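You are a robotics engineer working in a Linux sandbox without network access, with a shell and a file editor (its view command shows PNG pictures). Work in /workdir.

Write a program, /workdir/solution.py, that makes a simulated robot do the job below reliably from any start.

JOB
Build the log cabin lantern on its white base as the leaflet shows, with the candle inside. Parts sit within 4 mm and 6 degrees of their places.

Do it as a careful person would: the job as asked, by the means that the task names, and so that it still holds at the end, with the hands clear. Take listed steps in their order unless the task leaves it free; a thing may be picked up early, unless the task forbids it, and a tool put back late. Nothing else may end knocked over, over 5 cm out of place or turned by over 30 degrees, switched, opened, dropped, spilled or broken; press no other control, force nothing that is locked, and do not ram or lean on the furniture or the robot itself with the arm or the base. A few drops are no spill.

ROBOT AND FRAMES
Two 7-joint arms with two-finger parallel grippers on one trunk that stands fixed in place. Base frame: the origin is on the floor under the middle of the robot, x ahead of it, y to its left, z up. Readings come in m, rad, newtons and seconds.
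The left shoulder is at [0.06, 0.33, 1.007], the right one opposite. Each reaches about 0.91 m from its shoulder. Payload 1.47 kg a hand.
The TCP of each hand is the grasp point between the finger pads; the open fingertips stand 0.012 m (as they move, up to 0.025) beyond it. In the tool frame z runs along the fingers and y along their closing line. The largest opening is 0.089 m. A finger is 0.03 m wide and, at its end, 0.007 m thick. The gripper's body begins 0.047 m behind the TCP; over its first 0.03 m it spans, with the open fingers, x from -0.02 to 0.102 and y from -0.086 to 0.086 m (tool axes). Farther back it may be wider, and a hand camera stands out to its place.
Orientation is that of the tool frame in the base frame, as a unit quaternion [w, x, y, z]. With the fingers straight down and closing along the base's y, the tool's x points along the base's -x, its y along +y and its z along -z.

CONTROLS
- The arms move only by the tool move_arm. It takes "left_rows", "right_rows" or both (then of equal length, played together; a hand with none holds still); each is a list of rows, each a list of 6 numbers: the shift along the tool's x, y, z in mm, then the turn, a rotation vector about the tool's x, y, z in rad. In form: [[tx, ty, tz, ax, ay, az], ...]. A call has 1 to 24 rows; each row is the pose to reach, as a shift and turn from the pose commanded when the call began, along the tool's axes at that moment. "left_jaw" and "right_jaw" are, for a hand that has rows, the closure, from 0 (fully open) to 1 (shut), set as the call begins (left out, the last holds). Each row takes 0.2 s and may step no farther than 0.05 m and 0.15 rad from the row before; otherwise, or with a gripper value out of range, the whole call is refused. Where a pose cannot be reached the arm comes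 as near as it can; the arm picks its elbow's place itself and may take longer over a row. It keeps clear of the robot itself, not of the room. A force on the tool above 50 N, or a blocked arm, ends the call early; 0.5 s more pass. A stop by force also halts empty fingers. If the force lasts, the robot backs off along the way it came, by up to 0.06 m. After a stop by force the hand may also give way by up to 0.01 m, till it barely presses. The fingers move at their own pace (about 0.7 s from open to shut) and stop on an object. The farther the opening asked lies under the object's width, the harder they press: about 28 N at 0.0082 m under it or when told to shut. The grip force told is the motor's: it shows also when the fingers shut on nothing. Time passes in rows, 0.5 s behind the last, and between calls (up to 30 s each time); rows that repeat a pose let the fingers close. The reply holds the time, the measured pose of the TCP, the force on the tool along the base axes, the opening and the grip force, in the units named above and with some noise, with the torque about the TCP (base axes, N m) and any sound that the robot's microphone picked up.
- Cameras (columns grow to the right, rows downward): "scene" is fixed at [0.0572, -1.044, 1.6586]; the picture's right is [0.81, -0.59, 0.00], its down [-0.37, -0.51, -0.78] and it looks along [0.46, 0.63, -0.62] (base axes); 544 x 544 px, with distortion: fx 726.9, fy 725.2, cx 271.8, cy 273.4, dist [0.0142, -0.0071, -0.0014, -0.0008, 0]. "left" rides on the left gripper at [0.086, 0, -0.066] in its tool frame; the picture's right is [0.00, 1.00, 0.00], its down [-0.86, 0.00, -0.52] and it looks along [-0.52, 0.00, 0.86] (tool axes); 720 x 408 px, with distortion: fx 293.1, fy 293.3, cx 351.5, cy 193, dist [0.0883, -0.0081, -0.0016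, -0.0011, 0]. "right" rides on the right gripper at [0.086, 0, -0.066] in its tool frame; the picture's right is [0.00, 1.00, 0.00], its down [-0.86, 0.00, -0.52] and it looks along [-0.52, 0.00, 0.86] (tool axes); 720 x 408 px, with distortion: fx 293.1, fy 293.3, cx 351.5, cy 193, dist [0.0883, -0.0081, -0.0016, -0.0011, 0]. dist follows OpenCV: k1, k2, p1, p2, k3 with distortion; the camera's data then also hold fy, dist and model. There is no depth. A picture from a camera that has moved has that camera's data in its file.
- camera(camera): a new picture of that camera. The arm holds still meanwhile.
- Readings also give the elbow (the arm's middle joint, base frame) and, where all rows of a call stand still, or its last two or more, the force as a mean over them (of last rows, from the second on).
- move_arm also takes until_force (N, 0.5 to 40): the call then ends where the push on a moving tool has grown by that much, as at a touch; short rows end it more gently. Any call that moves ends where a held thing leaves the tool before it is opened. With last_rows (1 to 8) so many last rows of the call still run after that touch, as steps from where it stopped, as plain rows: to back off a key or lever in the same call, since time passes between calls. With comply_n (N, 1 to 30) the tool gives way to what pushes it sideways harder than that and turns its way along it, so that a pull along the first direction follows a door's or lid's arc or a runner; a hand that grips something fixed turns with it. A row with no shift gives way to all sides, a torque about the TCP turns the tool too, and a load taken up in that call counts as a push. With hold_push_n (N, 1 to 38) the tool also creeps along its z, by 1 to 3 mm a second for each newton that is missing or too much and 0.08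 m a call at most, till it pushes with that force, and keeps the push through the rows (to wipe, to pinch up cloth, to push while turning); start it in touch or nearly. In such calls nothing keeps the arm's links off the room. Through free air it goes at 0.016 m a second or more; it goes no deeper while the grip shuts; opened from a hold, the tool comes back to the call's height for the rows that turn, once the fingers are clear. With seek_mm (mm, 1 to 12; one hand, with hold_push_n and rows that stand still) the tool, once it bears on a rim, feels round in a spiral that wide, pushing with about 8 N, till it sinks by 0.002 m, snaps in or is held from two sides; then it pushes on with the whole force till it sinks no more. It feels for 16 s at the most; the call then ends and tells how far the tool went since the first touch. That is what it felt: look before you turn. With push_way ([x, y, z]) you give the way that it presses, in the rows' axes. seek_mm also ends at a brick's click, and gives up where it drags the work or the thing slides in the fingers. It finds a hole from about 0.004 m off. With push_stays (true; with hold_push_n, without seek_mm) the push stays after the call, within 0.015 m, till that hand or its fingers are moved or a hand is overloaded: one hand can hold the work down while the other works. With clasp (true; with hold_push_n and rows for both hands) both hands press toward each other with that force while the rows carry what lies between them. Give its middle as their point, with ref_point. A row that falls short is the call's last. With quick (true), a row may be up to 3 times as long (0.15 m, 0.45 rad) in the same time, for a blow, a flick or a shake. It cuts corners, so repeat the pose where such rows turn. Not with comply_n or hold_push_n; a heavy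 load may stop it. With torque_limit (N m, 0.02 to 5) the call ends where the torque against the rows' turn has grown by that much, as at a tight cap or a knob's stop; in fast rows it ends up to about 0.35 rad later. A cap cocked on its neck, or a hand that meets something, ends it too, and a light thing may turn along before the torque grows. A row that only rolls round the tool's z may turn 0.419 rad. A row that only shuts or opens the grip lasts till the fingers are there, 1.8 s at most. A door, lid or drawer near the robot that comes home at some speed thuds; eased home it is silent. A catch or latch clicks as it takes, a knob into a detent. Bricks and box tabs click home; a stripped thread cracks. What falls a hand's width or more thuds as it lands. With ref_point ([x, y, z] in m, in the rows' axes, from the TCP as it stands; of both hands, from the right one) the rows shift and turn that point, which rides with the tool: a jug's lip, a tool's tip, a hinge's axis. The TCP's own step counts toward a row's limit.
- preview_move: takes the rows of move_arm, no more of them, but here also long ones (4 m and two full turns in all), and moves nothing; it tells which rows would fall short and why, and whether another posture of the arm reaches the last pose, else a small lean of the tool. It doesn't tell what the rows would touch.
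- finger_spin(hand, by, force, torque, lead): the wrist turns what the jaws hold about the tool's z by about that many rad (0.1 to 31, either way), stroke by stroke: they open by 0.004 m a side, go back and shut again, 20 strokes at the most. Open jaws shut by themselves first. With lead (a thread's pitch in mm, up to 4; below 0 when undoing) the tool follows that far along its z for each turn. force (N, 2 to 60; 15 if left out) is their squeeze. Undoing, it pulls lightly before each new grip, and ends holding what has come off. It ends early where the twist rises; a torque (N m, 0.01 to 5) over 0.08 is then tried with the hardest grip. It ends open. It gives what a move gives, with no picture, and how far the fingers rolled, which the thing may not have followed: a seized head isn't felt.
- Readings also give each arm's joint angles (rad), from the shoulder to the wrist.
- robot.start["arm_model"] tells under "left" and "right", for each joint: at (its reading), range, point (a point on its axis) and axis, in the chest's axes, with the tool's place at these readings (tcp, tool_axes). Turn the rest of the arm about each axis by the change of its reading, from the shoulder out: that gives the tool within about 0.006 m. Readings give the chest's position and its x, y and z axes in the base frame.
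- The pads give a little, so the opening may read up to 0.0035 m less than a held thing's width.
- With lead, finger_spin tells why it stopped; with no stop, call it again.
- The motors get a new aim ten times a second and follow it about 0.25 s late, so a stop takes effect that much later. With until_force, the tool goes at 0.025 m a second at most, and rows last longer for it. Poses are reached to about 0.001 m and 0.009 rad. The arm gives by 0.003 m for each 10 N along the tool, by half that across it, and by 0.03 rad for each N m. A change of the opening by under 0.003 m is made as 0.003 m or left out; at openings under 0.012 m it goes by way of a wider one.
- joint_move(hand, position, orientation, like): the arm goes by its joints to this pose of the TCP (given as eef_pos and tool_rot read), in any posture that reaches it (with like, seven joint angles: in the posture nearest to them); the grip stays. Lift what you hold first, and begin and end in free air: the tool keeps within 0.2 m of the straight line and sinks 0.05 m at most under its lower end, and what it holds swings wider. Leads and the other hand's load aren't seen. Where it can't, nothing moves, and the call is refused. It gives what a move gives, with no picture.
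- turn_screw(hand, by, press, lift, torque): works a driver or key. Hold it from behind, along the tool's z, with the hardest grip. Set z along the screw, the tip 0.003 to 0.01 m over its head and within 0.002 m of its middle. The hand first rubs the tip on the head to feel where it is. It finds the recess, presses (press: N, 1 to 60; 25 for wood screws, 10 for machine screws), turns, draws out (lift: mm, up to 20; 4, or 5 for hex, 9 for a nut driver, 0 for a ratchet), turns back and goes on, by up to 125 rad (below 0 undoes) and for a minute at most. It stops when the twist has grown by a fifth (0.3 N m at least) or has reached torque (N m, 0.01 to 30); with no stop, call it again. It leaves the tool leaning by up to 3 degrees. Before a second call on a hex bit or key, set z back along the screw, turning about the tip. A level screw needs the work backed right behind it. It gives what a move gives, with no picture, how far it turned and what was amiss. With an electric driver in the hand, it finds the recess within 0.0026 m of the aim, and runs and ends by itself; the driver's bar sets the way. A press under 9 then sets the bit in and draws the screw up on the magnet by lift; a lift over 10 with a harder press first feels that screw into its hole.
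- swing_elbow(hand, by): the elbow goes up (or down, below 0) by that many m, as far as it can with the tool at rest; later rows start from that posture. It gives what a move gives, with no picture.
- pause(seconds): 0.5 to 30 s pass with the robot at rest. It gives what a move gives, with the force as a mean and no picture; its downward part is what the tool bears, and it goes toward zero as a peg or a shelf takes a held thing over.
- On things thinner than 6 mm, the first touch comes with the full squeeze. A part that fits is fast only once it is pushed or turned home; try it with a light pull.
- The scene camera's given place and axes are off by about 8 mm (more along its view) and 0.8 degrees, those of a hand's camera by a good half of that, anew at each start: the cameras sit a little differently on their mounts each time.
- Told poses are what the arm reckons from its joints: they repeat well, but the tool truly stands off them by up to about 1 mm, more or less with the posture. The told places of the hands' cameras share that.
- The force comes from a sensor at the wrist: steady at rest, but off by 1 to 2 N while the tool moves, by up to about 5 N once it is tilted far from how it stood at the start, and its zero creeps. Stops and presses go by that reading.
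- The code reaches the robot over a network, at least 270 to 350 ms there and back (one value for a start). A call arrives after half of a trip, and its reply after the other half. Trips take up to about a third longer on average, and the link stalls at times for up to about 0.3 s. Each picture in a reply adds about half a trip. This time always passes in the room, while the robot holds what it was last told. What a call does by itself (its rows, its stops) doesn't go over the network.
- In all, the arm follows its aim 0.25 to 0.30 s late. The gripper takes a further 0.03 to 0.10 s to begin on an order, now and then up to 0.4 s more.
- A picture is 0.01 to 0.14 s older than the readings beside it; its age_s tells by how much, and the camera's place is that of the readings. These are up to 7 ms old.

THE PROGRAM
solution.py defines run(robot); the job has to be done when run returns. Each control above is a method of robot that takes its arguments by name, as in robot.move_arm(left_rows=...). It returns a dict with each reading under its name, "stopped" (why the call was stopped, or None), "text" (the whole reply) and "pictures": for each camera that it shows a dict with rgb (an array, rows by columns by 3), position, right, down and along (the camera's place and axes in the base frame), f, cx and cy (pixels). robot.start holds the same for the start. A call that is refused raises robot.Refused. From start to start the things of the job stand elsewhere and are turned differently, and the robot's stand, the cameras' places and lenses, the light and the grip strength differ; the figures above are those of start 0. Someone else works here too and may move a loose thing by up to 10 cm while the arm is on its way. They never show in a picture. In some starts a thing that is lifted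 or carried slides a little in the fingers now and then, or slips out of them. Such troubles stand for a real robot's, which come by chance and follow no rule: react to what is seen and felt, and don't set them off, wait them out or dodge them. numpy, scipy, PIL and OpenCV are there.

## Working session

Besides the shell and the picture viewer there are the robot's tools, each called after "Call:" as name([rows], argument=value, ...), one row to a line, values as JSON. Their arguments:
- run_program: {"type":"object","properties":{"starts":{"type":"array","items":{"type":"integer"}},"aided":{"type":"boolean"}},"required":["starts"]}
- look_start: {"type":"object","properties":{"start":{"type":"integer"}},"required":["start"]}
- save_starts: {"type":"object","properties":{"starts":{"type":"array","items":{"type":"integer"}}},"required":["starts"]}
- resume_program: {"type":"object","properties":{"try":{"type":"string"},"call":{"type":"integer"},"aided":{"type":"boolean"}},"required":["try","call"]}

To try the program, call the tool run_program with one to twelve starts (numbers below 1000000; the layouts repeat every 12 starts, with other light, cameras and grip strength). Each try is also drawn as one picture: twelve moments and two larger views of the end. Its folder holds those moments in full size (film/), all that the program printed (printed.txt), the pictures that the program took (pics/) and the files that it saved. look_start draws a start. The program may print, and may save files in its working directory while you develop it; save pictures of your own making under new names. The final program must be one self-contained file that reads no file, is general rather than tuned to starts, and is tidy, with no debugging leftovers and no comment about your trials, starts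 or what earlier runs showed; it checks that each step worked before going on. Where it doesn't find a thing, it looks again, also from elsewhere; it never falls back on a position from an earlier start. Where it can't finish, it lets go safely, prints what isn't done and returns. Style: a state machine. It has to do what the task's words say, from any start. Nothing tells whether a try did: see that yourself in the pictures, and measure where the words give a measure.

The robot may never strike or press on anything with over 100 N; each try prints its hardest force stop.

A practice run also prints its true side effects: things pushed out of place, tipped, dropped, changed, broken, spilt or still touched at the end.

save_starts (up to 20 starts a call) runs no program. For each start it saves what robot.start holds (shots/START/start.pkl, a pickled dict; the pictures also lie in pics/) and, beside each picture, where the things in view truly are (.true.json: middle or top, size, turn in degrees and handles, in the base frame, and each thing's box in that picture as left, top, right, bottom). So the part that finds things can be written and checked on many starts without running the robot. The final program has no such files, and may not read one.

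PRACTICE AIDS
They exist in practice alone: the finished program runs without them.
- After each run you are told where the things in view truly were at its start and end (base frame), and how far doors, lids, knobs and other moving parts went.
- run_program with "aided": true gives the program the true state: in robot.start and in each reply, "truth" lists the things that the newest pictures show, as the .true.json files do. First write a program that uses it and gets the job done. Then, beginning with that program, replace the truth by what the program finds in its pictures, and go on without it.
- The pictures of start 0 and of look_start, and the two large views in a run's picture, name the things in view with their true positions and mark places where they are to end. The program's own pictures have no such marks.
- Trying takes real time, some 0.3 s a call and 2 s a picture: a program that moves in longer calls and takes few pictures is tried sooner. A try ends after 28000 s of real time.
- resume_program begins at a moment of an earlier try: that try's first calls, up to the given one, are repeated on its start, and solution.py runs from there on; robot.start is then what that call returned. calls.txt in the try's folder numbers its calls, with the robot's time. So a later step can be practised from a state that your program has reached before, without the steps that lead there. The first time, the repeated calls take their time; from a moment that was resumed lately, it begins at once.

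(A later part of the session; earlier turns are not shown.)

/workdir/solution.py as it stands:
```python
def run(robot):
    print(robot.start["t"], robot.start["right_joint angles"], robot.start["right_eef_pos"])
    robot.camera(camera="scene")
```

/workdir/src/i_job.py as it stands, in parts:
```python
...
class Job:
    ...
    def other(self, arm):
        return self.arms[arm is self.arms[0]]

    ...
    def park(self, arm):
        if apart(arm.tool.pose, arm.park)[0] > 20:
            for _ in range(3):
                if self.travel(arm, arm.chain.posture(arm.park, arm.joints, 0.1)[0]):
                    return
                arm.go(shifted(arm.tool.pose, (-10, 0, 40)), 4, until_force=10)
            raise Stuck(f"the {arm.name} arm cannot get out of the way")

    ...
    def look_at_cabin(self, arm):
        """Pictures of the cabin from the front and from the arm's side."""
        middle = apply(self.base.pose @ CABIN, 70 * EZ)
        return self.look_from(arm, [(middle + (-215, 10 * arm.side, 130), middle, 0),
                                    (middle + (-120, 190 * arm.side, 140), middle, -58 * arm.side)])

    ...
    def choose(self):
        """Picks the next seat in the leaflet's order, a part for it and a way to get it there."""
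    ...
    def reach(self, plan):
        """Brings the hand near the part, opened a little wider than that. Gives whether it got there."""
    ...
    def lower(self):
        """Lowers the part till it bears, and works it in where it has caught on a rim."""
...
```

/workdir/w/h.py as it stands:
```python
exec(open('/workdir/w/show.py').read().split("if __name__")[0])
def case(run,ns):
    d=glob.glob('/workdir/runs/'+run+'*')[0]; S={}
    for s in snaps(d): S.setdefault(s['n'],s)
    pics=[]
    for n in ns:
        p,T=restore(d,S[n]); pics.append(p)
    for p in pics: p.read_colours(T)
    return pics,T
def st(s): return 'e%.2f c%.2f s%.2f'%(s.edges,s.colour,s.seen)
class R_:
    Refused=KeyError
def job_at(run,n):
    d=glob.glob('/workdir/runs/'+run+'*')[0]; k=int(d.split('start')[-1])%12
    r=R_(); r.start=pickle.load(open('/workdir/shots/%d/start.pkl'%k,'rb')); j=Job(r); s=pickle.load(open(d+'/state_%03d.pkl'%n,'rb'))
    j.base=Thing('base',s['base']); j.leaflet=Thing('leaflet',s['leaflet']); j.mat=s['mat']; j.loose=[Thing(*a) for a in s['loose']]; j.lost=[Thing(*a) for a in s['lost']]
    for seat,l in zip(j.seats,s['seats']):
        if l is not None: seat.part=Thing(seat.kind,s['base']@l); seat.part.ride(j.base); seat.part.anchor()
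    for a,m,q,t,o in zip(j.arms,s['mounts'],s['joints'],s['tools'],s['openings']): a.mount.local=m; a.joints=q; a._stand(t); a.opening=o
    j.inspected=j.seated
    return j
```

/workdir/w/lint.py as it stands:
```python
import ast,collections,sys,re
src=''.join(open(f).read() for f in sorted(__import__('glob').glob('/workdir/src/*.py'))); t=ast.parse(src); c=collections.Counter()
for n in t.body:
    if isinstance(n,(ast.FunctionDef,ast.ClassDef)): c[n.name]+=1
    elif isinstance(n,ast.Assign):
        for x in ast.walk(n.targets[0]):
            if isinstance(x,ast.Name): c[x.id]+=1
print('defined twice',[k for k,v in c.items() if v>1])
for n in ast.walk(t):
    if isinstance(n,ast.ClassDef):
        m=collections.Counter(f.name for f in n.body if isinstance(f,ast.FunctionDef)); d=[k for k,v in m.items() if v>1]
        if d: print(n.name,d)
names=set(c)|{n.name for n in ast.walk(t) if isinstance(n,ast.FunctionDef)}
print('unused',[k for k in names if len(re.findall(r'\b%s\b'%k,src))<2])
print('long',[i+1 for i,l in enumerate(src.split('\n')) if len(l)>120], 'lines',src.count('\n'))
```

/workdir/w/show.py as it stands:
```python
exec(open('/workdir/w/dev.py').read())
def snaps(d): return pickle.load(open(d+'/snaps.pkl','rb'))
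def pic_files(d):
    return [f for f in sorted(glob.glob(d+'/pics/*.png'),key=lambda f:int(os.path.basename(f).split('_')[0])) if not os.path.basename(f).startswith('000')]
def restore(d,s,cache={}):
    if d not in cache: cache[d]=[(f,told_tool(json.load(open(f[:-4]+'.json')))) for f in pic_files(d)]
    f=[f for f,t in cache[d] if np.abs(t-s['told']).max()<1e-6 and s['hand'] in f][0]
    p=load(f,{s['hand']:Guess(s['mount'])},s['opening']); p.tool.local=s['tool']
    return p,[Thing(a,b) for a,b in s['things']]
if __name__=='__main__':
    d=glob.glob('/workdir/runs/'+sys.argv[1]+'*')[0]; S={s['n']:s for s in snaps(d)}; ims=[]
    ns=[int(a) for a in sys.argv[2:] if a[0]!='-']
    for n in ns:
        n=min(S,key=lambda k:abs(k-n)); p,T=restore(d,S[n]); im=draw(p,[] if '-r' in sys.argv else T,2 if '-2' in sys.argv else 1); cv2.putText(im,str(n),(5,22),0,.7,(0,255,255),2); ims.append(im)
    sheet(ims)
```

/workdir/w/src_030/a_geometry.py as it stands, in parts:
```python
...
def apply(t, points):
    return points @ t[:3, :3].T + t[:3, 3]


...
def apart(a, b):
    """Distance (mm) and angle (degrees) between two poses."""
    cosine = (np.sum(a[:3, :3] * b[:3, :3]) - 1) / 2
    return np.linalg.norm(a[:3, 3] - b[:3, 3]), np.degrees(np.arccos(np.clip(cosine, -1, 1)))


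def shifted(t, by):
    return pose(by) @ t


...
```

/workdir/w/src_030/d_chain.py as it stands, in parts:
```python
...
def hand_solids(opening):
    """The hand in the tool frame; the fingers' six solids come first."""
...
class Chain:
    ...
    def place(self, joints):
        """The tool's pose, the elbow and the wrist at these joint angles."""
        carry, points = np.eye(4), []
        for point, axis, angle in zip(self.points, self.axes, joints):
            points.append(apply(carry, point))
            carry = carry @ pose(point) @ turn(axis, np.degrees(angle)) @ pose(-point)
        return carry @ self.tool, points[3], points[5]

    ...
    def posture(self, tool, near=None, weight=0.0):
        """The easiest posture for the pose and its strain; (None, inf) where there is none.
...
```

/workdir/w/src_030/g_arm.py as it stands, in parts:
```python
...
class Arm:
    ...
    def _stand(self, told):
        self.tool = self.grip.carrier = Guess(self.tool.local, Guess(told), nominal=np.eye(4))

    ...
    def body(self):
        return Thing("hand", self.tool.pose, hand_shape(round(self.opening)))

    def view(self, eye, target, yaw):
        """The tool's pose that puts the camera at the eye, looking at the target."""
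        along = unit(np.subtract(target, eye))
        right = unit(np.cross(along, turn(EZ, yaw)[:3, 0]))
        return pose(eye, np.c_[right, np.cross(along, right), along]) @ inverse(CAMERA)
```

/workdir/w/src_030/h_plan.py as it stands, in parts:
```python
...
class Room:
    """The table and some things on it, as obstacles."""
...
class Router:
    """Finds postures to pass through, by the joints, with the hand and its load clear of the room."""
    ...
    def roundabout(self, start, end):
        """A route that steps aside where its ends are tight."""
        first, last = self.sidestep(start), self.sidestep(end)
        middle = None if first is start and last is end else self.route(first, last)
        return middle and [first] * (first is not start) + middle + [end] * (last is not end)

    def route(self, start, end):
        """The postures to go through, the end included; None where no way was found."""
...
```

```bash
cd /workdir && cat w/ed.py; grep -c "REFUSED" runs/030*/log.txt runs/027*/log.txt runs/021*/log.txt | tr '\n' ' '; cat > w/t72.py <<'E'
exec(open('/workdir/w/h.py').read())
def stray(chain,a,b):
    pts=np.array([chain.place(q)[0][:3,3] for q in np.linspace(a,b,13)]); ch=np.linspace(pts[0],pts[-1],30)
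    return np.linalg.norm(pts[:,None]-ch,axis=2).min(1).max(), ch[:,2].min()-pts[:,2].min()
N=Counter(); T0=time.process_time()
for run in sys.argv[1:]:
  for f in sorted(glob.glob('/workdir/runs/'+run+'/state_*.pkl')):
    n=int(f[-7:-4]); j=job_at(run,n)
    def travel(arm,joints):
        room=Room(j.things+[j.other(arm).body()]); ends=(arm.joints,joints)
        way=Router(room,arm,None,18).route(*ends) or Router(room,arm,None,10).route(*ends) or Router(room,arm,None,10).roundabout(*ends)
        N['routes']+=1
        if not way: N['none']+=1; return False
        for a,b in zip([arm.joints]+way,way):
            dv,sk=stray(arm.chain,a,b); N['legs']+=1
            if dv>200 or sk>50: N['bad']+=1; print(run,n,arm.name,'dev %.0f sink %.0f'%(dv,sk),arm.chain.place(a)[0][:3,3],arm.chain.place(b)[0][:3,3],flush=True)
        arm.joints=joints; arm._stand(arm.chain.place(joints)[0]); return True
    j.travel=travel
    for a in j.arms: a.set_opening=lambda o,a=a:setattr(a,'opening',o); a.look=lambda o:type('P',(),{'read_colours':lambda s,t:0})()
    if j.lost: continue
    keep=[(a.joints,a.tool.pose,a.opening) for a in j.arms]
    if j.choose().__name__=='approach': j.park(j.other(j.plan.arm)); j.reach(j.plan)
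    for a,(q,t,o) in zip(j.arms,keep): a.joints=q; a._stand(t); a.opening=o
    a=max(j.arms,key=lambda a:apart(a.tool.pose,a.park)[0]); j.look_at_cabin(a)
print(N,time.process_time()-T0)
E
OMP_NUM_THREADS=1 python3 w/t72.py 030_start100 > w/o1.txt & OMP_NUM_THREADS=1 python3 w/t72.py 030_start103 > w/o2.txt; wait; cat w/o1.txt w/o2.txt
```

```text
def rep(f,old,new,cnt=1):
    f='/workdir/src/'+f if '/' not in f else f
    s=open(f).read(); assert s.count(old)>=1,('missing',old[:60]); assert cnt!=1 or s.count(old)==1,('multi',old[:60]); open(f,'w').write(s.replace(old,new))
def cut(f,a,b,new):
    f='/workdir/src/'+f if '/' not in f else f
    s=open(f).read(); i=s.index(a); j=s.index(b,i+1) if b else len(s); open(f,'w').write(s[:i]+new+s[j:])
runs/030_start100/log.txt:2 runs/030_start101/log.txt:0 runs/030_start102/log.txt:0 runs/030_start103/log.txt:1 runs/030_start104/log.txt:0 runs/030_start105/log.txt:0 runs/030_start106/log.txt:0 runs/030_start107/log.txt:0 runs/027_start12/log.txt:0 runs/027_start16/log.txt:1 runs/027_start18/log.txt:0 runs/027_start19/log.txt:1 runs/021_start24/log.txt:1 runs/021_start26/log.txt:1 runs/021_start28/log.txt:0 runs/021_start29/log.txt:1 runs/021_start30/log.txt:1 runs/021_start31/log.txt:0 runs/021_start32/log.txt:0 runs/021_start34/log.txt:0 030_start100 20 right dev 91 sink 70 [ 635.7  -196.74  911.34] [568.27 -14.38 869.94]
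030_start100 20 right dev 326 sink 163 [ 568.42  -14.57 1029.93] [ 632.38 -146.63  969.89]
030_start100 35 right dev 318 sink 160 [ 568.8   -15.62 1029.91] [ 632.77 -147.69  969.86]
030_start100 43 right dev 318 sink 160 [ 632.71 -147.79  969.88] [ 569.07  -15.18 1029.93]
030_start100 43 right dev 317 sink 160 [ 569.07  -15.18 1029.93] [ 633.04 -147.25  969.88]
030_start100 59 right dev 174 sink 59 [ 746.98  -47.5  1066.26] [568.77 -15.46 876.3 ]
030_start100 59 right dev 358 sink 174 [568.78 -15.47 969.92] [ 632.75 -147.54 1029.89]
030_start100 76 left dev 321 sink 134 [ 567.96   -8.15 1029.95] [632.15 124.   929.92]
030_start100 84 left dev 322 sink 134 [632.75 124.51 929.93] [ 568.42   -8.44 1029.97]
030_start100 84 left dev 321 sink 134 [ 568.42   -8.44 1029.97] [632.61 123.7  929.94]
030_start100 99 right dev 317 sink 160 [ 568.94  -15.55 1029.99] [ 632.91 -147.62  969.94]
030_start100 113 right dev 318 sink 160 [ 568.69  -15.62 1029.99] [ 632.65 -147.69  969.94]
030_start100 121 right dev 309 sink 130 [ 632.34 -147.36  929.96] [ 569.32  -15.47 1030.01]
030_start100 121 right dev 317 sink 160 [ 569.32  -15.47 1030.01] [ 633.28 -147.54  969.96]
030_start100 138 right dev 317 sink 160 [ 568.93  -15.76 1030.  ] [ 632.9  -147.83  969.96]
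030_start100 157 left dev 321 sink 134 [ 567.98   -8.21 1030.09] [632.17 123.94 930.06]
030_start100 165 left dev 321 sink 134 [632.81 124.28 930.08] [ 568.58   -8.41 1030.11]
030_start100 165 left dev 321 sink 134 [ 568.58   -8.41 1030.11] [632.77 123.74 930.08]
030_start100 180 right dev 317 sink 160 [ 568.89  -15.53 1030.13] [ 632.85 -147.6   970.09]
030_start100 194 right dev 317 sink 160 [ 569.06  -15.71 1030.16] [ 633.02 -147.78  970.11]
030_start100 202 right dev 348 sink 170 [ 633.13 -149.39 1030.13] [569.35 -15.64 970.17]
030_start100 202 right dev 317 sink 160 [ 569.36  -15.64 1030.18] [ 633.32 -147.71  970.13]
030_start100 219 right dev 317 sink 160 [ 569.    -15.8  1030.17] [ 632.97 -147.87  970.12]
030_start100 236 left dev 321 sink 134 [ 568.26   -8.28 1030.22] [632.46 123.87 930.19]
030_start100 244 left dev 147 sink 58 [632.87 124.39 878.67] [602.11 369.24 905.63]
030_start100 244 left dev 320 sink 134 [632.77 124.16 930.2 ] [ 568.7    -8.53 1030.23]
030_start100 244 left dev 320 sink 134 [ 568.7    -8.53 1030.23] [632.89 123.62 930.2 ]
030_start100 261 left dev 321 sink 134 [ 567.91   -8.36 1030.23] [632.1  123.78 930.2 ]
030_start100 275 right dev 284 sink 116 [ 620.55 -486.71  911.1 ] [ 568.8   -14.59 1030.21]
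030_start100 275 right dev 317 sink 160 [ 568.8   -14.59 1030.21] [ 632.76 -146.66  970.17]
030_start100 306 left dev 321 sink 134 [ 568.41   -9.96 1030.17] [632.61 122.19 930.15]
030_start100 323 right dev 317 sink 160 [ 568.91  -15.67 1030.29] [ 632.88 -147.74  970.24]
030_start100 332 right dev 153 sink 153 [ 632.92 -148.82  981.93] [ 906.62 -253.41  981.98]
030_start100 332 right dev 317 sink 160 [ 632.92 -148.82  970.2 ] [ 569.18  -15.57 1030.25]
030_start100 332 right dev 317 sink 160 [ 569.18  -15.57 1030.25] [ 633.15 -147.64  970.2 ]
030_start100 348 right dev 316 sink 160 [ 569.49  -15.12 1030.26] [ 633.46 -147.19  970.21]
030_start100 363 right dev 174 sink 105 [ 441.92 -407.22  902.67] [ 569.67  -14.5  1120.12]
030_start100 363 right dev 357 sink 174 [569.68 -14.48 970.17] [ 633.66 -146.55 1030.14]
030_start100 386 right dev 357 sink 174 [569.75 -15.13 970.13] [ 633.73 -147.2  1030.1 ]
030_start100 397 right dev 318 sink 161 [ 633.8  -147.51  970.09] [ 569.81  -15.49 1030.14]
030_start100 397 right dev 316 sink 160 [ 569.81  -15.49 1030.14] [ 633.78 -147.56  970.09]
030_start100 414 left dev 320 sink 134 [ 569.67   -7.73 1030.15] [633.86 124.42 930.12]
030_start100 435 left dev 234 sink 115 [ 731.24  129.19 1120.14] [569.02  -8.69 930.12]
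030_start100 435 left dev 320 sink 134 [ 569.02   -8.68 1030.12] [633.21 123.46 930.09]
030_start100 453 right dev 357 sink 174 [569.53 -15.45 970.12] [ 633.5  -147.52 1030.08]
030_start100 461 right dev 315 sink 160 [ 634.   -148.51  970.08] [ 569.86  -15.54 1030.13]
030_start100 461 right dev 316 sink 160 [ 569.86  -15.54 1030.13] [ 633.82 -147.61  970.08]
030_start100 476 right dev 317 sink 160 [ 569.45  -16.04 1030.11] [ 633.41 -148.11  970.06]
030_start100 494 left dev 321 sink 134 [ 568.34   -8.24 1030.1 ] [632.53 123.91 930.07]
030_start100 510 right dev 357 sink 174 [569.57 -15.81 970.07] [ 633.55 -147.87 1030.03]
030_start100 519 right dev 348 sink 170 [ 633.56 -148.63 1030.02] [569.84 -15.62 970.06]
030_start100 519 right dev 317 sink 160 [ 569.85  -15.62 1030.07] [ 633.81 -147.69  970.02]
Counter({'legs': 275, 'routes': 119, 'bad': 52}) 60.763964924
030_start103 20 right dev 90 sink 69 [ 634.7  -194.64  911.37] [572.04 -43.34 869.62]
030_start103 20 right dev 299 sink 154 [ 572.18  -43.68 1029.62] [ 636.31 -175.56  969.69]
030_start103 35 right dev 294 sink 154 [ 572.37  -44.03 1029.71] [ 636.5  -175.93  969.76]
030_start103 43 right dev 295 sink 154 [ 637.15 -176.85  969.81] [ 572.82  -43.93 1029.76]
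030_start103 43 right dev 294 sink 154 [ 572.82  -43.93 1029.76] [ 636.95 -175.83  969.81]
030_start103 59 right dev 298 sink 154 [ 572.47  -44.23 1029.73] [ 636.59 -176.11  969.8 ]
030_start103 77 left dev 276 sink 69 [ 571.62  -37.49 1119.74] [635.81  94.87 878.65]
030_start103 84 left dev 272 sink 69 [636.07  94.97 878.73] [ 572.46  -37.45 1119.77]
030_start103 84 left dev 275 sink 69 [ 572.46  -37.45 1119.77] [636.66  94.91 878.68]
030_start103 99 right dev 294 sink 154 [ 572.59  -44.14 1029.82] [ 636.71 -176.04  969.87]
030_start103 113 right dev 294 sink 154 [ 572.41  -44.36 1029.74] [ 636.54 -176.26  969.8 ]
030_start103 121 right dev 296 sink 154 [ 636.7  -175.96  969.87] [ 572.92  -44.13 1029.81]
030_start103 121 right dev 293 sink 154 [ 572.92  -44.13 1029.81] [ 637.05 -176.03  969.87]
030_start103 138 right dev 293 sink 154 [ 572.58  -44.44 1029.8 ] [ 636.71 -176.34  969.86]
030_start103 151 left dev 198 sink 69 [603.74 304.4  901.72] [697.69 238.05 907.98]
030_start103 151 left dev 276 sink 92 [603.74 304.4  901.72] [ 572.13  -37.67 1119.84]
030_start103 151 left dev 275 sink 69 [ 572.13  -37.67 1119.84] [636.32  94.69 878.75]
030_start103 167 left dev 275 sink 69 [ 571.89  -36.74 1119.9 ] [636.08  95.62 878.8 ]
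030_start103 175 left dev 275 sink 70 [636.4   94.96 879.77] [ 572.59  -37.16 1119.95]
030_start103 175 left dev 275 sink 69 [ 572.59  -37.16 1119.95] [636.78  95.19 878.85]
030_start103 190 right dev 293 sink 154 [ 572.68  -44.08 1029.98] [ 636.81 -175.98  970.04]
030_start103 204 right dev 293 sink 154 [ 572.6   -44.26 1029.91] [ 636.72 -176.16  969.96]
030_start103 212 right dev 294 sink 127 [ 636.69 -176.27  930.01] [ 573.2   -44.14 1029.95]
030_start103 212 right dev 293 sink 154 [ 573.2   -44.14 1029.95] [ 637.33 -176.04  970.01]
030_start103 228 left dev 107 sink 77 [449.27 449.61 979.51] [801.29 210.65 862.32]
030_start103 228 right dev 293 sink 154 [ 572.58  -44.12 1029.97] [ 636.7  -176.02  970.02]
030_start103 245 left dev 128 sink 59 [663.82 -16.12 960.78] [572.18 -36.82 890.83]
030_start103 245 left dev 275 sink 69 [ 572.19  -36.82 1120.  ] [636.38  95.54 878.91]
030_start103 253 left dev 146 sink 62 [636.21  94.67 879.72] [596.31 396.67 905.6 ]
030_start103 253 left dev 272 sink 69 [636.21  94.67 879.72] [ 572.74  -37.13 1120.05]
030_start103 253 left dev 274 sink 69 [ 572.74  -37.13 1120.05] [636.94  95.22 878.96]
030_start103 269 left dev 272 sink 82 [ 571.58  -37.09 1120.07] [635.6   95.   900.03]
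030_start103 283 right dev 293 sink 154 [ 572.31  -44.25 1030.05] [ 636.44 -176.15  970.11]
030_start103 291 right dev 146 sink 95 [ 636.62 -176.32  924.83] [ 792.77 -298.84  884.73]
030_start103 291 right dev 293 sink 127 [ 636.62 -176.31  930.05] [ 573.05  -44.1  1030.  ]
030_start103 291 right dev 293 sink 154 [ 573.05  -44.1  1030.  ] [ 637.18 -176.    970.05]
030_start103 307 right dev 309 sink 171 [618.96 -40.96 969.89] [ 683.09 -172.86 1029.95]
030_start103 386 right dev 83 sink 61 [ 635.47 -154.47  911.78] [619.45 -45.98 870.27]
030_start103 386 right dev 301 sink 168 [619.58 -46.33 970.28] [ 683.71 -178.23 1030.33]
030_start103 418 right dev 242 sink 117 [ 548.88 -128.08  899.23] [580.92 -88.29 964.79]
030_start103 418 right dev 308 sink 169 [612.8  -48.21 970.29] [ 676.93 -180.12 1030.34]
030_start103 426 left dev 315 sink 172 [676.63  90.89 970.29] [ 612.07  -41.38 1030.33]
030_start103 426 left dev 315 sink 172 [ 612.07  -41.38 1030.33] [676.1   90.72 970.29]
030_start103 434 left dev 315 sink 173 [676.1   90.35 970.31] [ 612.16  -41.42 1030.34]
030_start103 434 left dev 314 sink 172 [ 612.16  -41.42 1030.34] [676.18  90.67 970.31]
030_start103 441 left dev 313 sink 172 [676.28  90.29 970.32] [ 612.29  -41.45 1030.36]
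030_start103 441 left dev 314 sink 172 [ 612.29  -41.45 1030.36] [676.31  90.65 970.32]
030_start103 448 left dev 306 sink 169 [676.61  89.65 970.33] [ 612.42  -41.5  1030.37]
030_start103 448 left dev 314 sink 172 [ 612.42  -41.5  1030.37] [676.44  90.59 970.33]
030_start103 456 left dev 313 sink 172 [676.11  89.7  970.35] [ 612.52  -41.49 1030.38]
030_start103 456 left dev 314 sink 172 [ 612.52  -41.49 1030.38] [676.54  90.61 970.35]
030_start103 464 left dev 315 sink 173 [676.74  90.   970.36] [ 612.61  -41.58 1030.39]
030_start103 464 left dev 314 sink 172 [ 612.61  -41.58 1030.39] [676.63  90.51 970.36]
030_start103 494 left dev 306 sink 207 [ 612.28  -41.14 1030.37] [ 676.3    90.96 1030.33]
030_start103 511 right dev 308 sink 169 [612.75 -48.49 970.22] [ 676.88 -180.4  1030.27]
030_start103 529 left dev 316 sink 172 [ 611.31  -41.22 1030.22] [675.34  90.87 970.18]
030_start103 537 left dev 316 sink 173 [675.56  90.17 970.16] [ 612.27  -41.46 1030.2 ]
030_start103 537 left dev 315 sink 172 [ 612.27  -41.46 1030.2 ] [676.29  90.63 970.16]
030_start103 561 left dev 314 sink 172 [ 612.49  -41.38 1030.11] [676.51  90.72 970.08]
030_start103 571 left dev 314 sink 172 [676.83  89.61 970.09] [ 612.65  -41.54 1030.13]
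030_start103 571 left dev 314 sink 172 [ 612.65  -41.54 1030.13] [676.67  90.56 970.09]
030_start103 587 left dev 314 sink 172 [ 613.37  -39.9  1030.12] [677.4   92.19 970.08]
030_start103 607 left dev 191 sink 110 [ 739.16   96.77 1120.1 ] [612.07 -41.08 930.12]
030_start103 607 left dev 315 sink 172 [ 612.08  -41.08 1030.12] [676.1   91.02 970.08]
030_start103 624 right dev 308 sink 169 [613.24 -48.03 970.08] [ 677.37 -179.94 1030.13]
030_start103 632 right dev 313 sink 170 [ 676.96 -179.87 1030.13] [613.19 -48.1  970.07]
030_start103 632 right dev 308 sink 169 [613.19 -48.1  970.07] [ 677.32 -180.01 1030.13]
030_start103 649 left dev 229 sink 99 [653.2  123.25 899.96] [ 611.99  -41.55 1030.05]
030_start103 649 left dev 315 sink 172 [ 611.99  -41.55 1030.05] [676.01  90.55 970.02]
030_start103 659 left dev 314 sink 172 [675.77  90.2  970.06] [ 612.65  -41.77 1030.1 ]
030_start103 659 left dev 314 sink 172 [ 612.65  -41.77 1030.1 ] [676.67  90.33 970.06]
030_start103 675 right dev 310 sink 169 [612.26 -48.56 970.04] [ 676.39 -180.47 1030.09]
030_start103 689 right dev 309 sink 169 [612.39 -49.07 970.02] [ 676.52 -180.98 1030.07]
030_start103 707 left dev 315 sink 172 [ 611.65  -41.31 1030.05] [675.67  90.78 970.01]
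030_start103 715 left dev 315 sink 173 [675.86  90.61 970.02] [ 612.55  -41.66 1030.05]
030_start103 715 left dev 314 sink 172 [ 612.55  -41.66 1030.05] [676.57  90.44 970.02]
Counter({'legs': 298, 'routes': 127, 'bad': 76}) 56.678831702000004
```

```bash
cd /workdir && cat > w/t73.py <<'E'
exec(open('/workdir/w/h.py').read())
j=job_at('030_start103',35); arm=j.arms[1]; ch=arm.chain
print([(t.kind,t.middle) for t in j.loose if t.kind=='tree'])
middle = apply(j.base.pose @ CABIN, 70 * EZ)
V=[arm.view(middle + (-215, 10 * arm.side, 130), middle, 0),arm.view(middle + (-120, 190 * arm.side, 140), middle, -58 * arm.side)]
qa=ch.posture(V[0],arm.joints,.1)[0]; qb=ch.posture(V[1],qa,.1)[0]
A=shifted(V[0],160*EZ); B=shifted(V[1],90*EZ)
tree=[t for t in j.loose if t.kind=='tree'][0]
sh=np.zeros(3)
for it in range(6):
    a=ch.posture(shifted(A,sh),qa,6)[0]; b=ch.posture(shifted(B,sh),qb,6)[0]
    if a is None or b is None: print('none',sh); break
    path=[ch.place(q)[0] for q in np.linspace(a,b,41)]
    tips=np.array([apply(p,np.array([0,0,20.])) for p in path]); low=tips[tips[:,2].argmin()]
    print(sh,low,a,b)
    sh=sh+.8*(np.r_[tree.middle[:2],740+62]-low)
R=Room([t for t in j.things if t is not tree]); R2=Room([tree])
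print([round(R.gap(p,hand_solids(10))) for p in path]); print([round(R2.gap(p,hand_solids(10),table=False)) for p in path]); print(path[0][:3,3],path[-1][:3,3])
def pq(q):
    P=ch.place(q)[0]; return dict(hand='right',position=(P[:3,3]/1000).tolist(),orientation=np.roll(Rotation.from_matrix(P[:3,:3]).as_quat(),1).tolist(),like=q.tolist())
open('/workdir/w/x_tree.py','w').write('''def run(robot):
    robot.move_arm(right_rows=[[0]*6], right_jaw=0.9)
    for m in %r:
        r = robot.joint_move(**m); print(r["t"], r["right_joint angles"], r["stopped"], [l for l in r["text"].split("\\n") if "sound" in l.lower()])
        robot.camera(camera="scene")
'''%[pq(a),pq(b)])
E
OMP_NUM_THREADS=1 python3 w/t73.py
```

```text
[('tree', array([ 620.09, -537.57,  780.8 ])), ('tree', array([ 546.62, -478.51,  780.9 ]))]
[0. 0. 0.] [ 375.26 -214.65  797.21] [-0.08  0.11  0.85  2.34 -2.26  1.11  2.62] [-0.3   0.35  0.24  2.16  1.92  1.21 -2.59]
[ 195.86 -258.33    3.83] [ 847.53 -400.39  740.02] [ 0.61  0.78 -0.74  1.96  0.03 -1.    0.55] [-0.59  1.28  0.47  0.68  1.17  1.3  -1.91]
[  13.91 -368.07   53.42] [ 422.31 -525.06  661.8 ] [-1.94  1.23  1.8   2.47 -2.95  0.56  1.88] [-0.74  0.73 -0.04  1.43  1.46  1.75 -2.17]
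none [ 172.14 -378.07  165.57]
[40, 40, 40, 40, 40, 40, 40, 40, 40, 21, 0, -13, -16, -34, -48, -61, -72, -81, -87, -90, -91, -89, -85, -79, -71, -62, -51, -39, -25, -13, -2, 12, 6, -3, 0, 28, 40, 40, 40, 40, 40]
[40, 40, 40, 40, 40, 40, 40, 31, 17, 3, 5, 16, 14, -2, -5, -3, 2, 15, 27, 40, 40, 40, 40, 40, 40, 40, 40, 33, 19, 16, 14, 21, 37, 31, 29, 40, 40, 40, 40, 40, 40]
[ 585.98 -411.75 1082.98] [ 650.11 -543.74 1022.12]Traceback (most recent call last):
  File "/workdir/w/t73.py", line 26, in <module>
    '''%[pq(a),pq(b)])
               ~~^^^
  File "/workdir/w/t73.py", line 20, in pq
    P=ch.place(q)[0]; return dict(hand='right',position=(P[:3,3]/1000).tolist(),orientation=np.roll(Rotation.from_matrix(P[:3,:3]).as_quat(),1).tolist(),like=q.tolist())
      ~~~~~~~~^^^
  File "/workdir/src/d_chain.py", line 64, in place
    for point, axis, angle in zip(self.points, self.axes, joints):
                              ~~~^^^^^^^^^^^^^^^^^^^^^^^^^^^^^^^^
TypeError: 'NoneType' object is not iterable
```

```bash
cd /workdir; ls; ls src dev; wc -l src/*; cat mk.sh
```

```text
dev
mk.sh
pics
runs
shots
solution.py
src
start0
w
dev:
chaos.py
hooks.py
push.py
resume.py
tip.py
x1.py

src:
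a_geometry.py
b_parts.py
c_holds.py
d_chain.py
e_picture.py
f_search.py
g_arm.py
h_plan.py
i_job.py
   220 src/a_geometry.py
   137 src/b_parts.py
   173 src/c_holds.py
   123 src/d_chain.py
   245 src/e_picture.py
   355 src/f_search.py
    86 src/g_arm.py
   359 src/h_plan.py
   685 src/i_job.py
  2383 total
#!/bin/bash
cd /workdir; if [ "$1" = final ]; then cat src/*.py > solution.py; else cat src/*.py dev/hooks.py $1 > solution.py; fi; python3 -c "import ast;ast.parse(open('solution.py').read())"
python3 w/lint.py
```

```bash
cd /workdir; cat src/g_arm.py
```

```text
# --------------------------------------------------------------------------------------
# An arm
# --------------------------------------------------------------------------------------


def line_of(start, end, step):
    """Poses from just after the start to the end, at most a step (mm) and 7 degrees apart."""
    distance, angle = apart(start, end)
    count = int(max(distance / step, angle / 7)) + 1
    return [between(start, end, (i + 1) / count) for i in range(count)]


class Arm:
    """`tool` is a guess carried by the told pose, so that pictures can correct it."""

    def __init__(self, robot, name):
        start, self.side = robot.start, 1 if name == "left" else -1
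        chest = pose(1000 * np.array(start["chest position"]), np.array(start["chest axes"]).T)
        self.robot, self.name = robot, name
        self.chain = Chain(start["arm_model"][name], chest, self.side)
        self.park = pose((450, 450 * self.side, 980)) @ turn(EX, 180)
        self.tool, self.mount, self.grip = Guess(), Guess(nominal=np.eye(4)), Guess()
        self._read(start)

    def _read(self, reply):
        def reading(name):
            return np.array(reply[f"{self.name}_{name}"], float)

        rotation = Rotation.from_quat(np.roll(reading("tool_rot"), -1)).as_matrix()
        self._stand(pose(1000 * reading("eef_pos"), rotation))
        self.joints, self.force = reading("joint angles"), reading("force")
        self.opening = min(1000 * float(reading("grip_width")), WIDEST)
        return reply["stopped"]

    def _stand(self, told):
        self.tool = self.grip.carrier = Guess(self.tool.local, Guess(told), nominal=np.eye(4))

    def follow(self, poses, opening=None, **options):
        """Takes the tool through the poses. Gives why it was stopped, or None."""
        if opening is not None:
            options[f"{self.name}_jaw"] = float(np.clip(1 - opening / WIDEST, 0, 1))
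        for first in range(0, len(poses), 24):
            rows = [to_twist(inverse(self.tool.pose) @ place).tolist() for place in poses[first:first + 24]]
            stopped = self._read(self.robot.move_arm(**{f"{self.name}_rows": rows}, **options))
            if stopped:
                return stopped
        return None

    def go(self, place, step=20, opening=None, **options):
        return self.follow(line_of(self.tool.pose, place, step), opening, **options)

    def set_opening(self, opening):
        return self.follow([self.tool.pose], opening)

    def swing(self, joints):
        """Goes to a posture by the joints; where that is refused, the tool takes the same way by rows."""
        place = self.chain.place(joints)[0]
        quaternion = np.roll(Rotation.from_matrix(place[:3, :3]).as_quat(), 1)
        try:
            reply = self.robot.joint_move(hand=self.name, position=(place[:3, 3] / 1000).tolist(),
                                          orientation=quaternion.tolist(), like=joints.tolist())
        except self.robot.Refused:
            places = [self.tool.pose] + [self.chain.place(q)[0] for q in np.linspace(self.joints, joints, 9)[1:]]
            return self.follow([p for a, b in zip(places, places[1:]) for p in line_of(a, b, 35)])
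        self.tool = Guess()
        return self._read(reply)

    def look(self, other):
        data = self.robot.camera(camera=self.name)["pictures"][self.name]
        self._stand(told_tool(data))
        joints = other.chain.place(other.joints)[1:]
        forearm = Solid(np.vstack([joint + box(*[(-55, 55)] * 3) for joint in joints]), BLACK)
        in_view = [(self.tool, hand_solids(round(self.opening))[:6]),
                   (other.tool, hand_solids(round(other.opening))), (Guess(), [forearm])]
        return Picture(data, self.tool, self.mount, in_view)

    def body(self):
        return Thing("hand", self.tool.pose, hand_shape(round(self.opening)))

    def view(self, eye, target, yaw):
        """The tool's pose that puts the camera at the eye, looking at the target."""
        along = unit(np.subtract(target, eye))
        right = unit(np.cross(along, turn(EZ, yaw)[:3, 0]))
        return pose(eye, np.c_[right, np.cross(along, right), along]) @ inverse(CAMERA)
```

```bash
cd /workdir; cat src/e_picture.py
```

```text
# --------------------------------------------------------------------------------------
# Pictures, and fitting the parts' edges to them
# --------------------------------------------------------------------------------------

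TABLE = 740.0
WORK_AREA = np.array([(500, -620), (1000, -620), (1000, 560), (500, 560)])
WIDE_REACH = 7  # pixels; farther than this, edges are sought by colour instead of by contrast


def within(points, polygon, margin=0):
    """Which points lie, seen from above, that far inside an anticlockwise convex polygon."""
    outward = unit((np.roll(polygon, -1, 0) - polygon)[:, ::-1] * [1.0, -1.0])
    return np.all(points[..., :2] @ outward.T < np.sum(polygon * outward, 1) - margin, axis=-1)


@lru_cache(maxsize=None)
def pixel_rays(lens, height, width):
    """The rays of every second pixel, in the camera's frame, with z = 1."""
    fx, fy, cx, cy, *distortion = lens
    grid = np.mgrid[0:height:2, 0:width:2][::-1].reshape(2, -1).T.astype(float)
    flat = cv2.undistortPoints(grid[:, None], np.array([[fx, 0, cx], [0, fy, cy], [0, 0, 1]]),
                               np.array(distortion))[:, 0]
    return np.c_[flat, np.ones(len(flat))].reshape((height + 1) // 2, -1, 3)


def told_tool(data):
    """The tool's pose that goes with a hand camera's picture, as the robot reckons it."""
    u, _, v = np.linalg.svd(np.c_[data["right"], data["down"], data["along"]])
    return pose(1000 * np.array(data["position"]), u @ v) @ inverse(CAMERA)


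class Picture:
    """A hand camera's picture.

    `tool` and `mount` are guesses of the hand's pose and of how the camera sits off its
    place on it; `robot` lists (guess, solids) of the robot's parts that may be in view.
    """

    def __init__(self, data, tool, mount, robot):
        self.smooth = cv2.GaussianBlur(data["rgb"].astype(np.float32), (0, 0), 0.6)
        self.size = self.smooth.shape[:2]
        self.lens = (data["f"], data.get("fy", data["f"]), data["cx"], data["cy"], *data.get("dist", [0] * 5))
        self.tool, self.mount, self.robot = tool, mount, robot
        self.odds = None

    @cached_property
    def grain(self):
        """Edge directions as double angles, near full length where the edge is clear."""
        across, down = (cv2.Sobel(self.smooth, -1, *order, scale=1 / 8) for order in ((1, 0), (0, 1)))
        tensor = cv2.GaussianBlur(np.dstack([(across * across).sum(2), (down * down).sum(2),
                                             (across * down).sum(2)]), (0, 0), 0.9)
        xx, yy, xy = tensor.transpose(2, 0, 1)
        return np.dstack([xx - yy, 2 * xy]) / (xx + yy + 60)[..., None]

    @property
    def pose(self):
        return self.tool.pose @ self.mount.local @ CAMERA

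    @property
    def rays(self):
        return pixel_rays(self.lens, *self.size)

    def project(self, points):
        """Pixels of points given in the camera's frame, and which of them are in view."""
        fx, fy, cx, cy, k1, k2, p1, p2, k3 = self.lens
        depth = np.maximum(points[..., 2], 1)
        x, y = points[..., 0] / depth, points[..., 1] / depth
        r = np.minimum(x * x + y * y, 4)
        gain = 1 + r * (k1 + r * (k2 + r * k3))
        u = fx * (x * gain + 2 * p1 * x * y + p2 * (r + 2 * x * x)) + cx
        v = fy * (y * gain + 2 * p2 * x * y + p1 * (r + 2 * y * y)) + cy
        inside = (depth > 20) & (u > 3) & (u < self.size[1] - 4) & (v > 3) & (v < self.size[0] - 4)
        return np.stack([u, v], -1), inside

    def pixels(self, points):
        return self.project(apply(inverse(self.pose), points))

    def ground(self, height):
        """Where the rays of every second pixel meet the level plane at this height."""
        rays = self.rays @ self.pose[:3, :3].T
        return self.pose[:3, 3] + rays * (height - self.pose[2, 3]) / np.minimum(rays[..., 2:], -0.01)

    def read_colours(self, things):
        """Sets the odds (-1 to 1) of each colour at every second pixel, judged against the grey mat."""
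        logs = np.log(cv2.GaussianBlur(self.smooth, (0, 0), 0.8)[::2, ::2] + 4)
        unknown = self.render(things)[1] == MAT
        bare = unknown & (np.ptp(logs, axis=2) < 0.3) & (logs[..., 1] > 3.8)
        near, glaring = bare & within(self.ground(TABLE), WORK_AREA), logs[..., 0] > np.log(248)
        logs -= np.median(logs[near if near.sum() > 300 else bare | (bare.sum() < 300)], axis=0)
        red, blue, light = logs[..., 0] - logs[..., 1], logs[..., 2] - logs[..., 1], logs.mean(2)
        red = np.where(glaring, np.maximum(red, -0.55 * blue), red)
        grey = np.minimum(0.11 - np.abs(red), 0.12 - np.abs(blue))
        mat = (bare & (grey > 0) & (np.abs(light) < 0.35)).astype(np.float32)
        lighter = light - cv2.GaussianBlur(light * mat, (0, 0), 14) / (cv2.GaussianBlur(mat, (0, 0), 14) + 0.01)
        brown = red + blue - 0.12 * light
        margins = {MAT: [grey, (0.25 - np.abs(lighter)) / 2],
                   WHITE: [0.15 - np.abs(red), blue + 0.1, (light - 0.3) / 3],
                   PALE: [red - 0.16, -brown, 0.55 - red],
                   DARK: [red - 0.18, brown, 0.62 - red],
                   RED: [red - 0.55, brown],
                   GREEN: [-0.09 - red],
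                   CREAM: [red + 0.06, 0.2 - red, -0.06 - blue, (light + 0.35) / 3],
                   GREY: [grey, np.maximum(lighter - 0.1, -0.03) / 3, (0.65 - light) / 3],
                   BLACK: [(-0.6 - light) / 3]}
        self.odds = np.array([np.clip(np.min(margins[colour], axis=0) / 0.05, -1, 1)
                              for colour in sorted(margins)], np.float32)
        patches = ndimage.label((self.odds[[GREY, CREAM, WHITE]].max(0) > 0) & unknown)[0]
        self.odds[GREY][(patches > 0) & (np.bincount(patches.ravel())[patches] > 2000)] = -0.2

    def _solids(self, things):
        """Each solid that can hide something, with its pose in the camera's frame, a margin and its owner."""
        into = inverse(self.pose)
        for place, solids, margin, owner in ([(guess.pose, solids, 1.5, -1) for guess, solids in self.robot]
                                             + [(t.pose, t.shape.solids, -0.08, i) for i, t in enumerate(things)]):
            for solid in solids:
                yield solid, into @ place, margin, owner

    def hidden(self, points, things):
        points = apply(inverse(self.pose), points)
        lengths, ways = np.linalg.norm(points, axis=1), unit(points)
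        result = np.zeros(len(points), bool)
        for solid, place, margin, _ in self._solids(things):
            middle = apply(place, solid.middle)
            near = np.flatnonzero(~result & (middle @ middle - (ways @ middle) ** 2 < (solid.radius + 3) ** 2))
            if len(near):
                entry = solid.entry(inverse(place)[:3, 3], ways[near] @ place[:3, :3], margin)
                result[near] = entry < lengths[near] - 0.3
        return result

    def render(self, things):
        """Depth, colour and owner (an index into the things) of what is known, at every second pixel."""
        depth, colour, owner = (np.full(self.rays.shape[:2], value) for value in (np.inf, MAT, -1))
        for solid, place, margin, index in self._solids(things):
            corners = apply(place, solid.corners)
            if corners[:, 2].max() < 10:
                continue
            outline = self.project(corners)[0] / 2
            low, high = (np.clip(v, 0, 9999).astype(int) for v in (outline.min(0) - 9, outline.max(0) + 10))
            window = np.s_[low[1]:high[1], low[0]:high[0]]
            rays = self.rays[window]
            if rays.size:
                entry = solid.entry(inverse(place)[:3, 3], rays.reshape(-1, 3) @ place[:3, :3],
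                                    max(margin, 0.6)).reshape(rays.shape[:2])
                nearer = entry < depth[window]
                depth[window][nearer] = entry[nearer]
                colour[window][nearer], owner[window][nearer] = solid.colour, index
        return depth, colour, owner

    def agreement(self, things):
        """For each thing: the sum of the odds of its colours where it should show, and that area."""
        _, colour, owner = self.render(things)
        shown = (owner >= 0) & (colour != MAT)
        odds = np.take_along_axis(self.odds, colour[None], 0)[0]
        return np.array([np.bincount(owner[shown], weights, len(things)) for weights in (odds[shown], None)])

    def outlines(self, things, others=()):
        """For each thing, the indices of its edge points that should show."""
        found = []
        for thing in things:
            shape = thing.shape
            way = apply(inverse(thing.pose), self.pose[:3, 3]) - shape.points
            left, right = np.sum(way * shape.left, 1), np.sum(way * shape.right, 1)
            index = np.flatnonzero((left * right < 0) | (shape.sharp & (left > 0) & (right > 0)))
            found.append(index[self.pixels(apply(thing.pose, shape.points[index]))[1]])
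        points = np.vstack([apply(t.pose, t.shape.points[i]) for t, i in zip(things, found)])
        hidden = self.hidden(points, [*things, *(t for t in others if t not in things)])
        return [i[~h] for i, h in zip(found, np.split(hidden, np.cumsum([len(i) for i in found])))]

    def match(self, thing, index, reach):
        """Looks across each edge point for the picture's edge.

        Gives the points, how their pixels move across the edge per mm, the offsets found and weights.
        """
        place = thing.pose
        points = apply(place, thing.shape.points[index])
        pixels = self.pixels(points)[0]
        slopes = np.stack([self.pixels(points + 0.1 * axis)[0] - pixels for axis in np.eye(3)], 2) / 0.1
        along = np.einsum("nij,nj->ni", slopes, thing.shape.tangents[index] @ place[:3, :3].T)
        length, along = np.linalg.norm(along, axis=1), unit(along)
        across = along[:, ::-1] * [1, -1]
        slopes = np.einsum("ni,nij->nj", across, slopes)
        steps = np.arange(-reach - 1, reach + 1.01, 0.5)
        line = pixels[:, None] + steps[:, None] * across[:, None]
        if reach > WIDE_REACH:
            contrast = self._colour_drops(thing, index, line, slopes)
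        else:
            profile = sum(cv2.remap(self.smooth, (line + k * along[:, None]).astype(np.float32), None,
                                    cv2.INTER_CUBIC, borderMode=cv2.BORDER_REPLICATE) for k in (-1, 0, 1)) / 3
            contrast = np.linalg.norm(profile[:, 2:] - profile[:, :-2], axis=2)
        steps = steps[2:-2]
        before, here, after = contrast[:, :-2], contrast[:, 1:-1], contrast[:, 2:]
        peaks = np.where((here >= before) & (here > after), np.sqrt(here), 0) * np.exp(-1.2 * (steps / reach) ** 2)
        best = np.arange(len(index)), peaks.argmax(1)
        bow = np.minimum(before[best] - 2 * here[best] + after[best], -1e-6)
        offsets = steps[best[1]] + 0.25 * np.clip((before[best] - after[best]) / bow, -1, 1)
        weights = np.clip((here[best] - 4) / 10, 0, 1) * (peaks[best] > 0) * np.minimum(1, length / 1.5)
        return points, slopes, offsets, weights

    def _colour_drops(self, thing, index, line, slopes):
        """Along lines across a thing's contour: how sharply its own colour ends there, going outward."""
        shape, into = thing.shape, inverse(thing.pose)
        way = apply(into, self.pose[:3, 3]) - shape.points[index]
        contour = np.sum(way * shape.left[index], 1) * np.sum(way * shape.right[index], 1) < 0
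        outward = np.sign(np.sum(slopes @ into[:3, :3].T * (shape.left + shape.right)[index], 1)) * contour
        u, v = np.clip(line / 2 + 0.5, 0, np.array(self.odds.shape[:0:-1]) - 1).astype(int).transpose(2, 0, 1)
        odds = ndimage.gaussian_filter1d(self.odds[shape.edge_colours[index, None], v, u], 4, axis=1)
        return np.maximum(60 * outward[:, None] * (odds[:, :-2] - odds[:, 2:]), 0)


def leverage(frame, points, slopes):
    """How pixels move with a twist of the frame that carries the points."""
    slopes = slopes @ frame[:3, :3]
    return np.c_[slopes, np.cross(apply(inverse(frame), points), slopes)]


def fit(pictures, things, free, reaches=(5, 3, 2, 1.5, 1.5), others=()):
    """Moves the guesses in `free`, each within about its spread, till the things' edges lie on
    the pictures' edges."""
    columns = {guess: 6 * i + np.arange(6) for i, guess in enumerate(free)}
    origins = {guess: inverse(guess.local if guess.nominal is None else guess.nominal) for guess in free}
    prior = np.concatenate(list(free.values())) ** -2.0
    for turn_number, reach in enumerate(reaches):
        if turn_number % 3 == 0:
            outlines = [picture.outlines(things, others) for picture in pictures]
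        normal = np.diag(prior)
        pull = -prior * np.concatenate([to_twist(origins[guess] @ guess.local) for guess in free])
        for picture, indices in zip(pictures, outlines):
            for thing, index in zip(things, indices):
                frames = [(guess, guess.pose, 1) for guess in thing.lineage if guess is not picture.tool]
                frames += [(picture.tool, picture.tool.pose, -1)] * (picture.tool not in thing.lineage)
                frames += [(picture.mount, picture.tool.pose @ picture.mount.local, -1)]
                frames = [entry for entry in frames if entry[0] in free]
                if len(index) < 5 or not frames:
                    continue
                points, slopes, offsets, weights = picture.match(thing, index, reach)
                weights = weights / (1 + (offsets / (0.3 * reach)) ** 2)
                rows = np.hstack([sign * leverage(frame, points, slopes) for _, frame, sign in frames])
                used = np.concatenate([columns[guess] for guess, _, _ in frames])
                normal[np.ix_(used, used)] += rows.T @ (rows * weights[:, None])
                pull[used] += rows.T @ (weights * offsets)
        step = np.linalg.solve(normal, pull)
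        for guess in free:
            guess.local = guess.local @ from_twist(step[columns[guess]])
```

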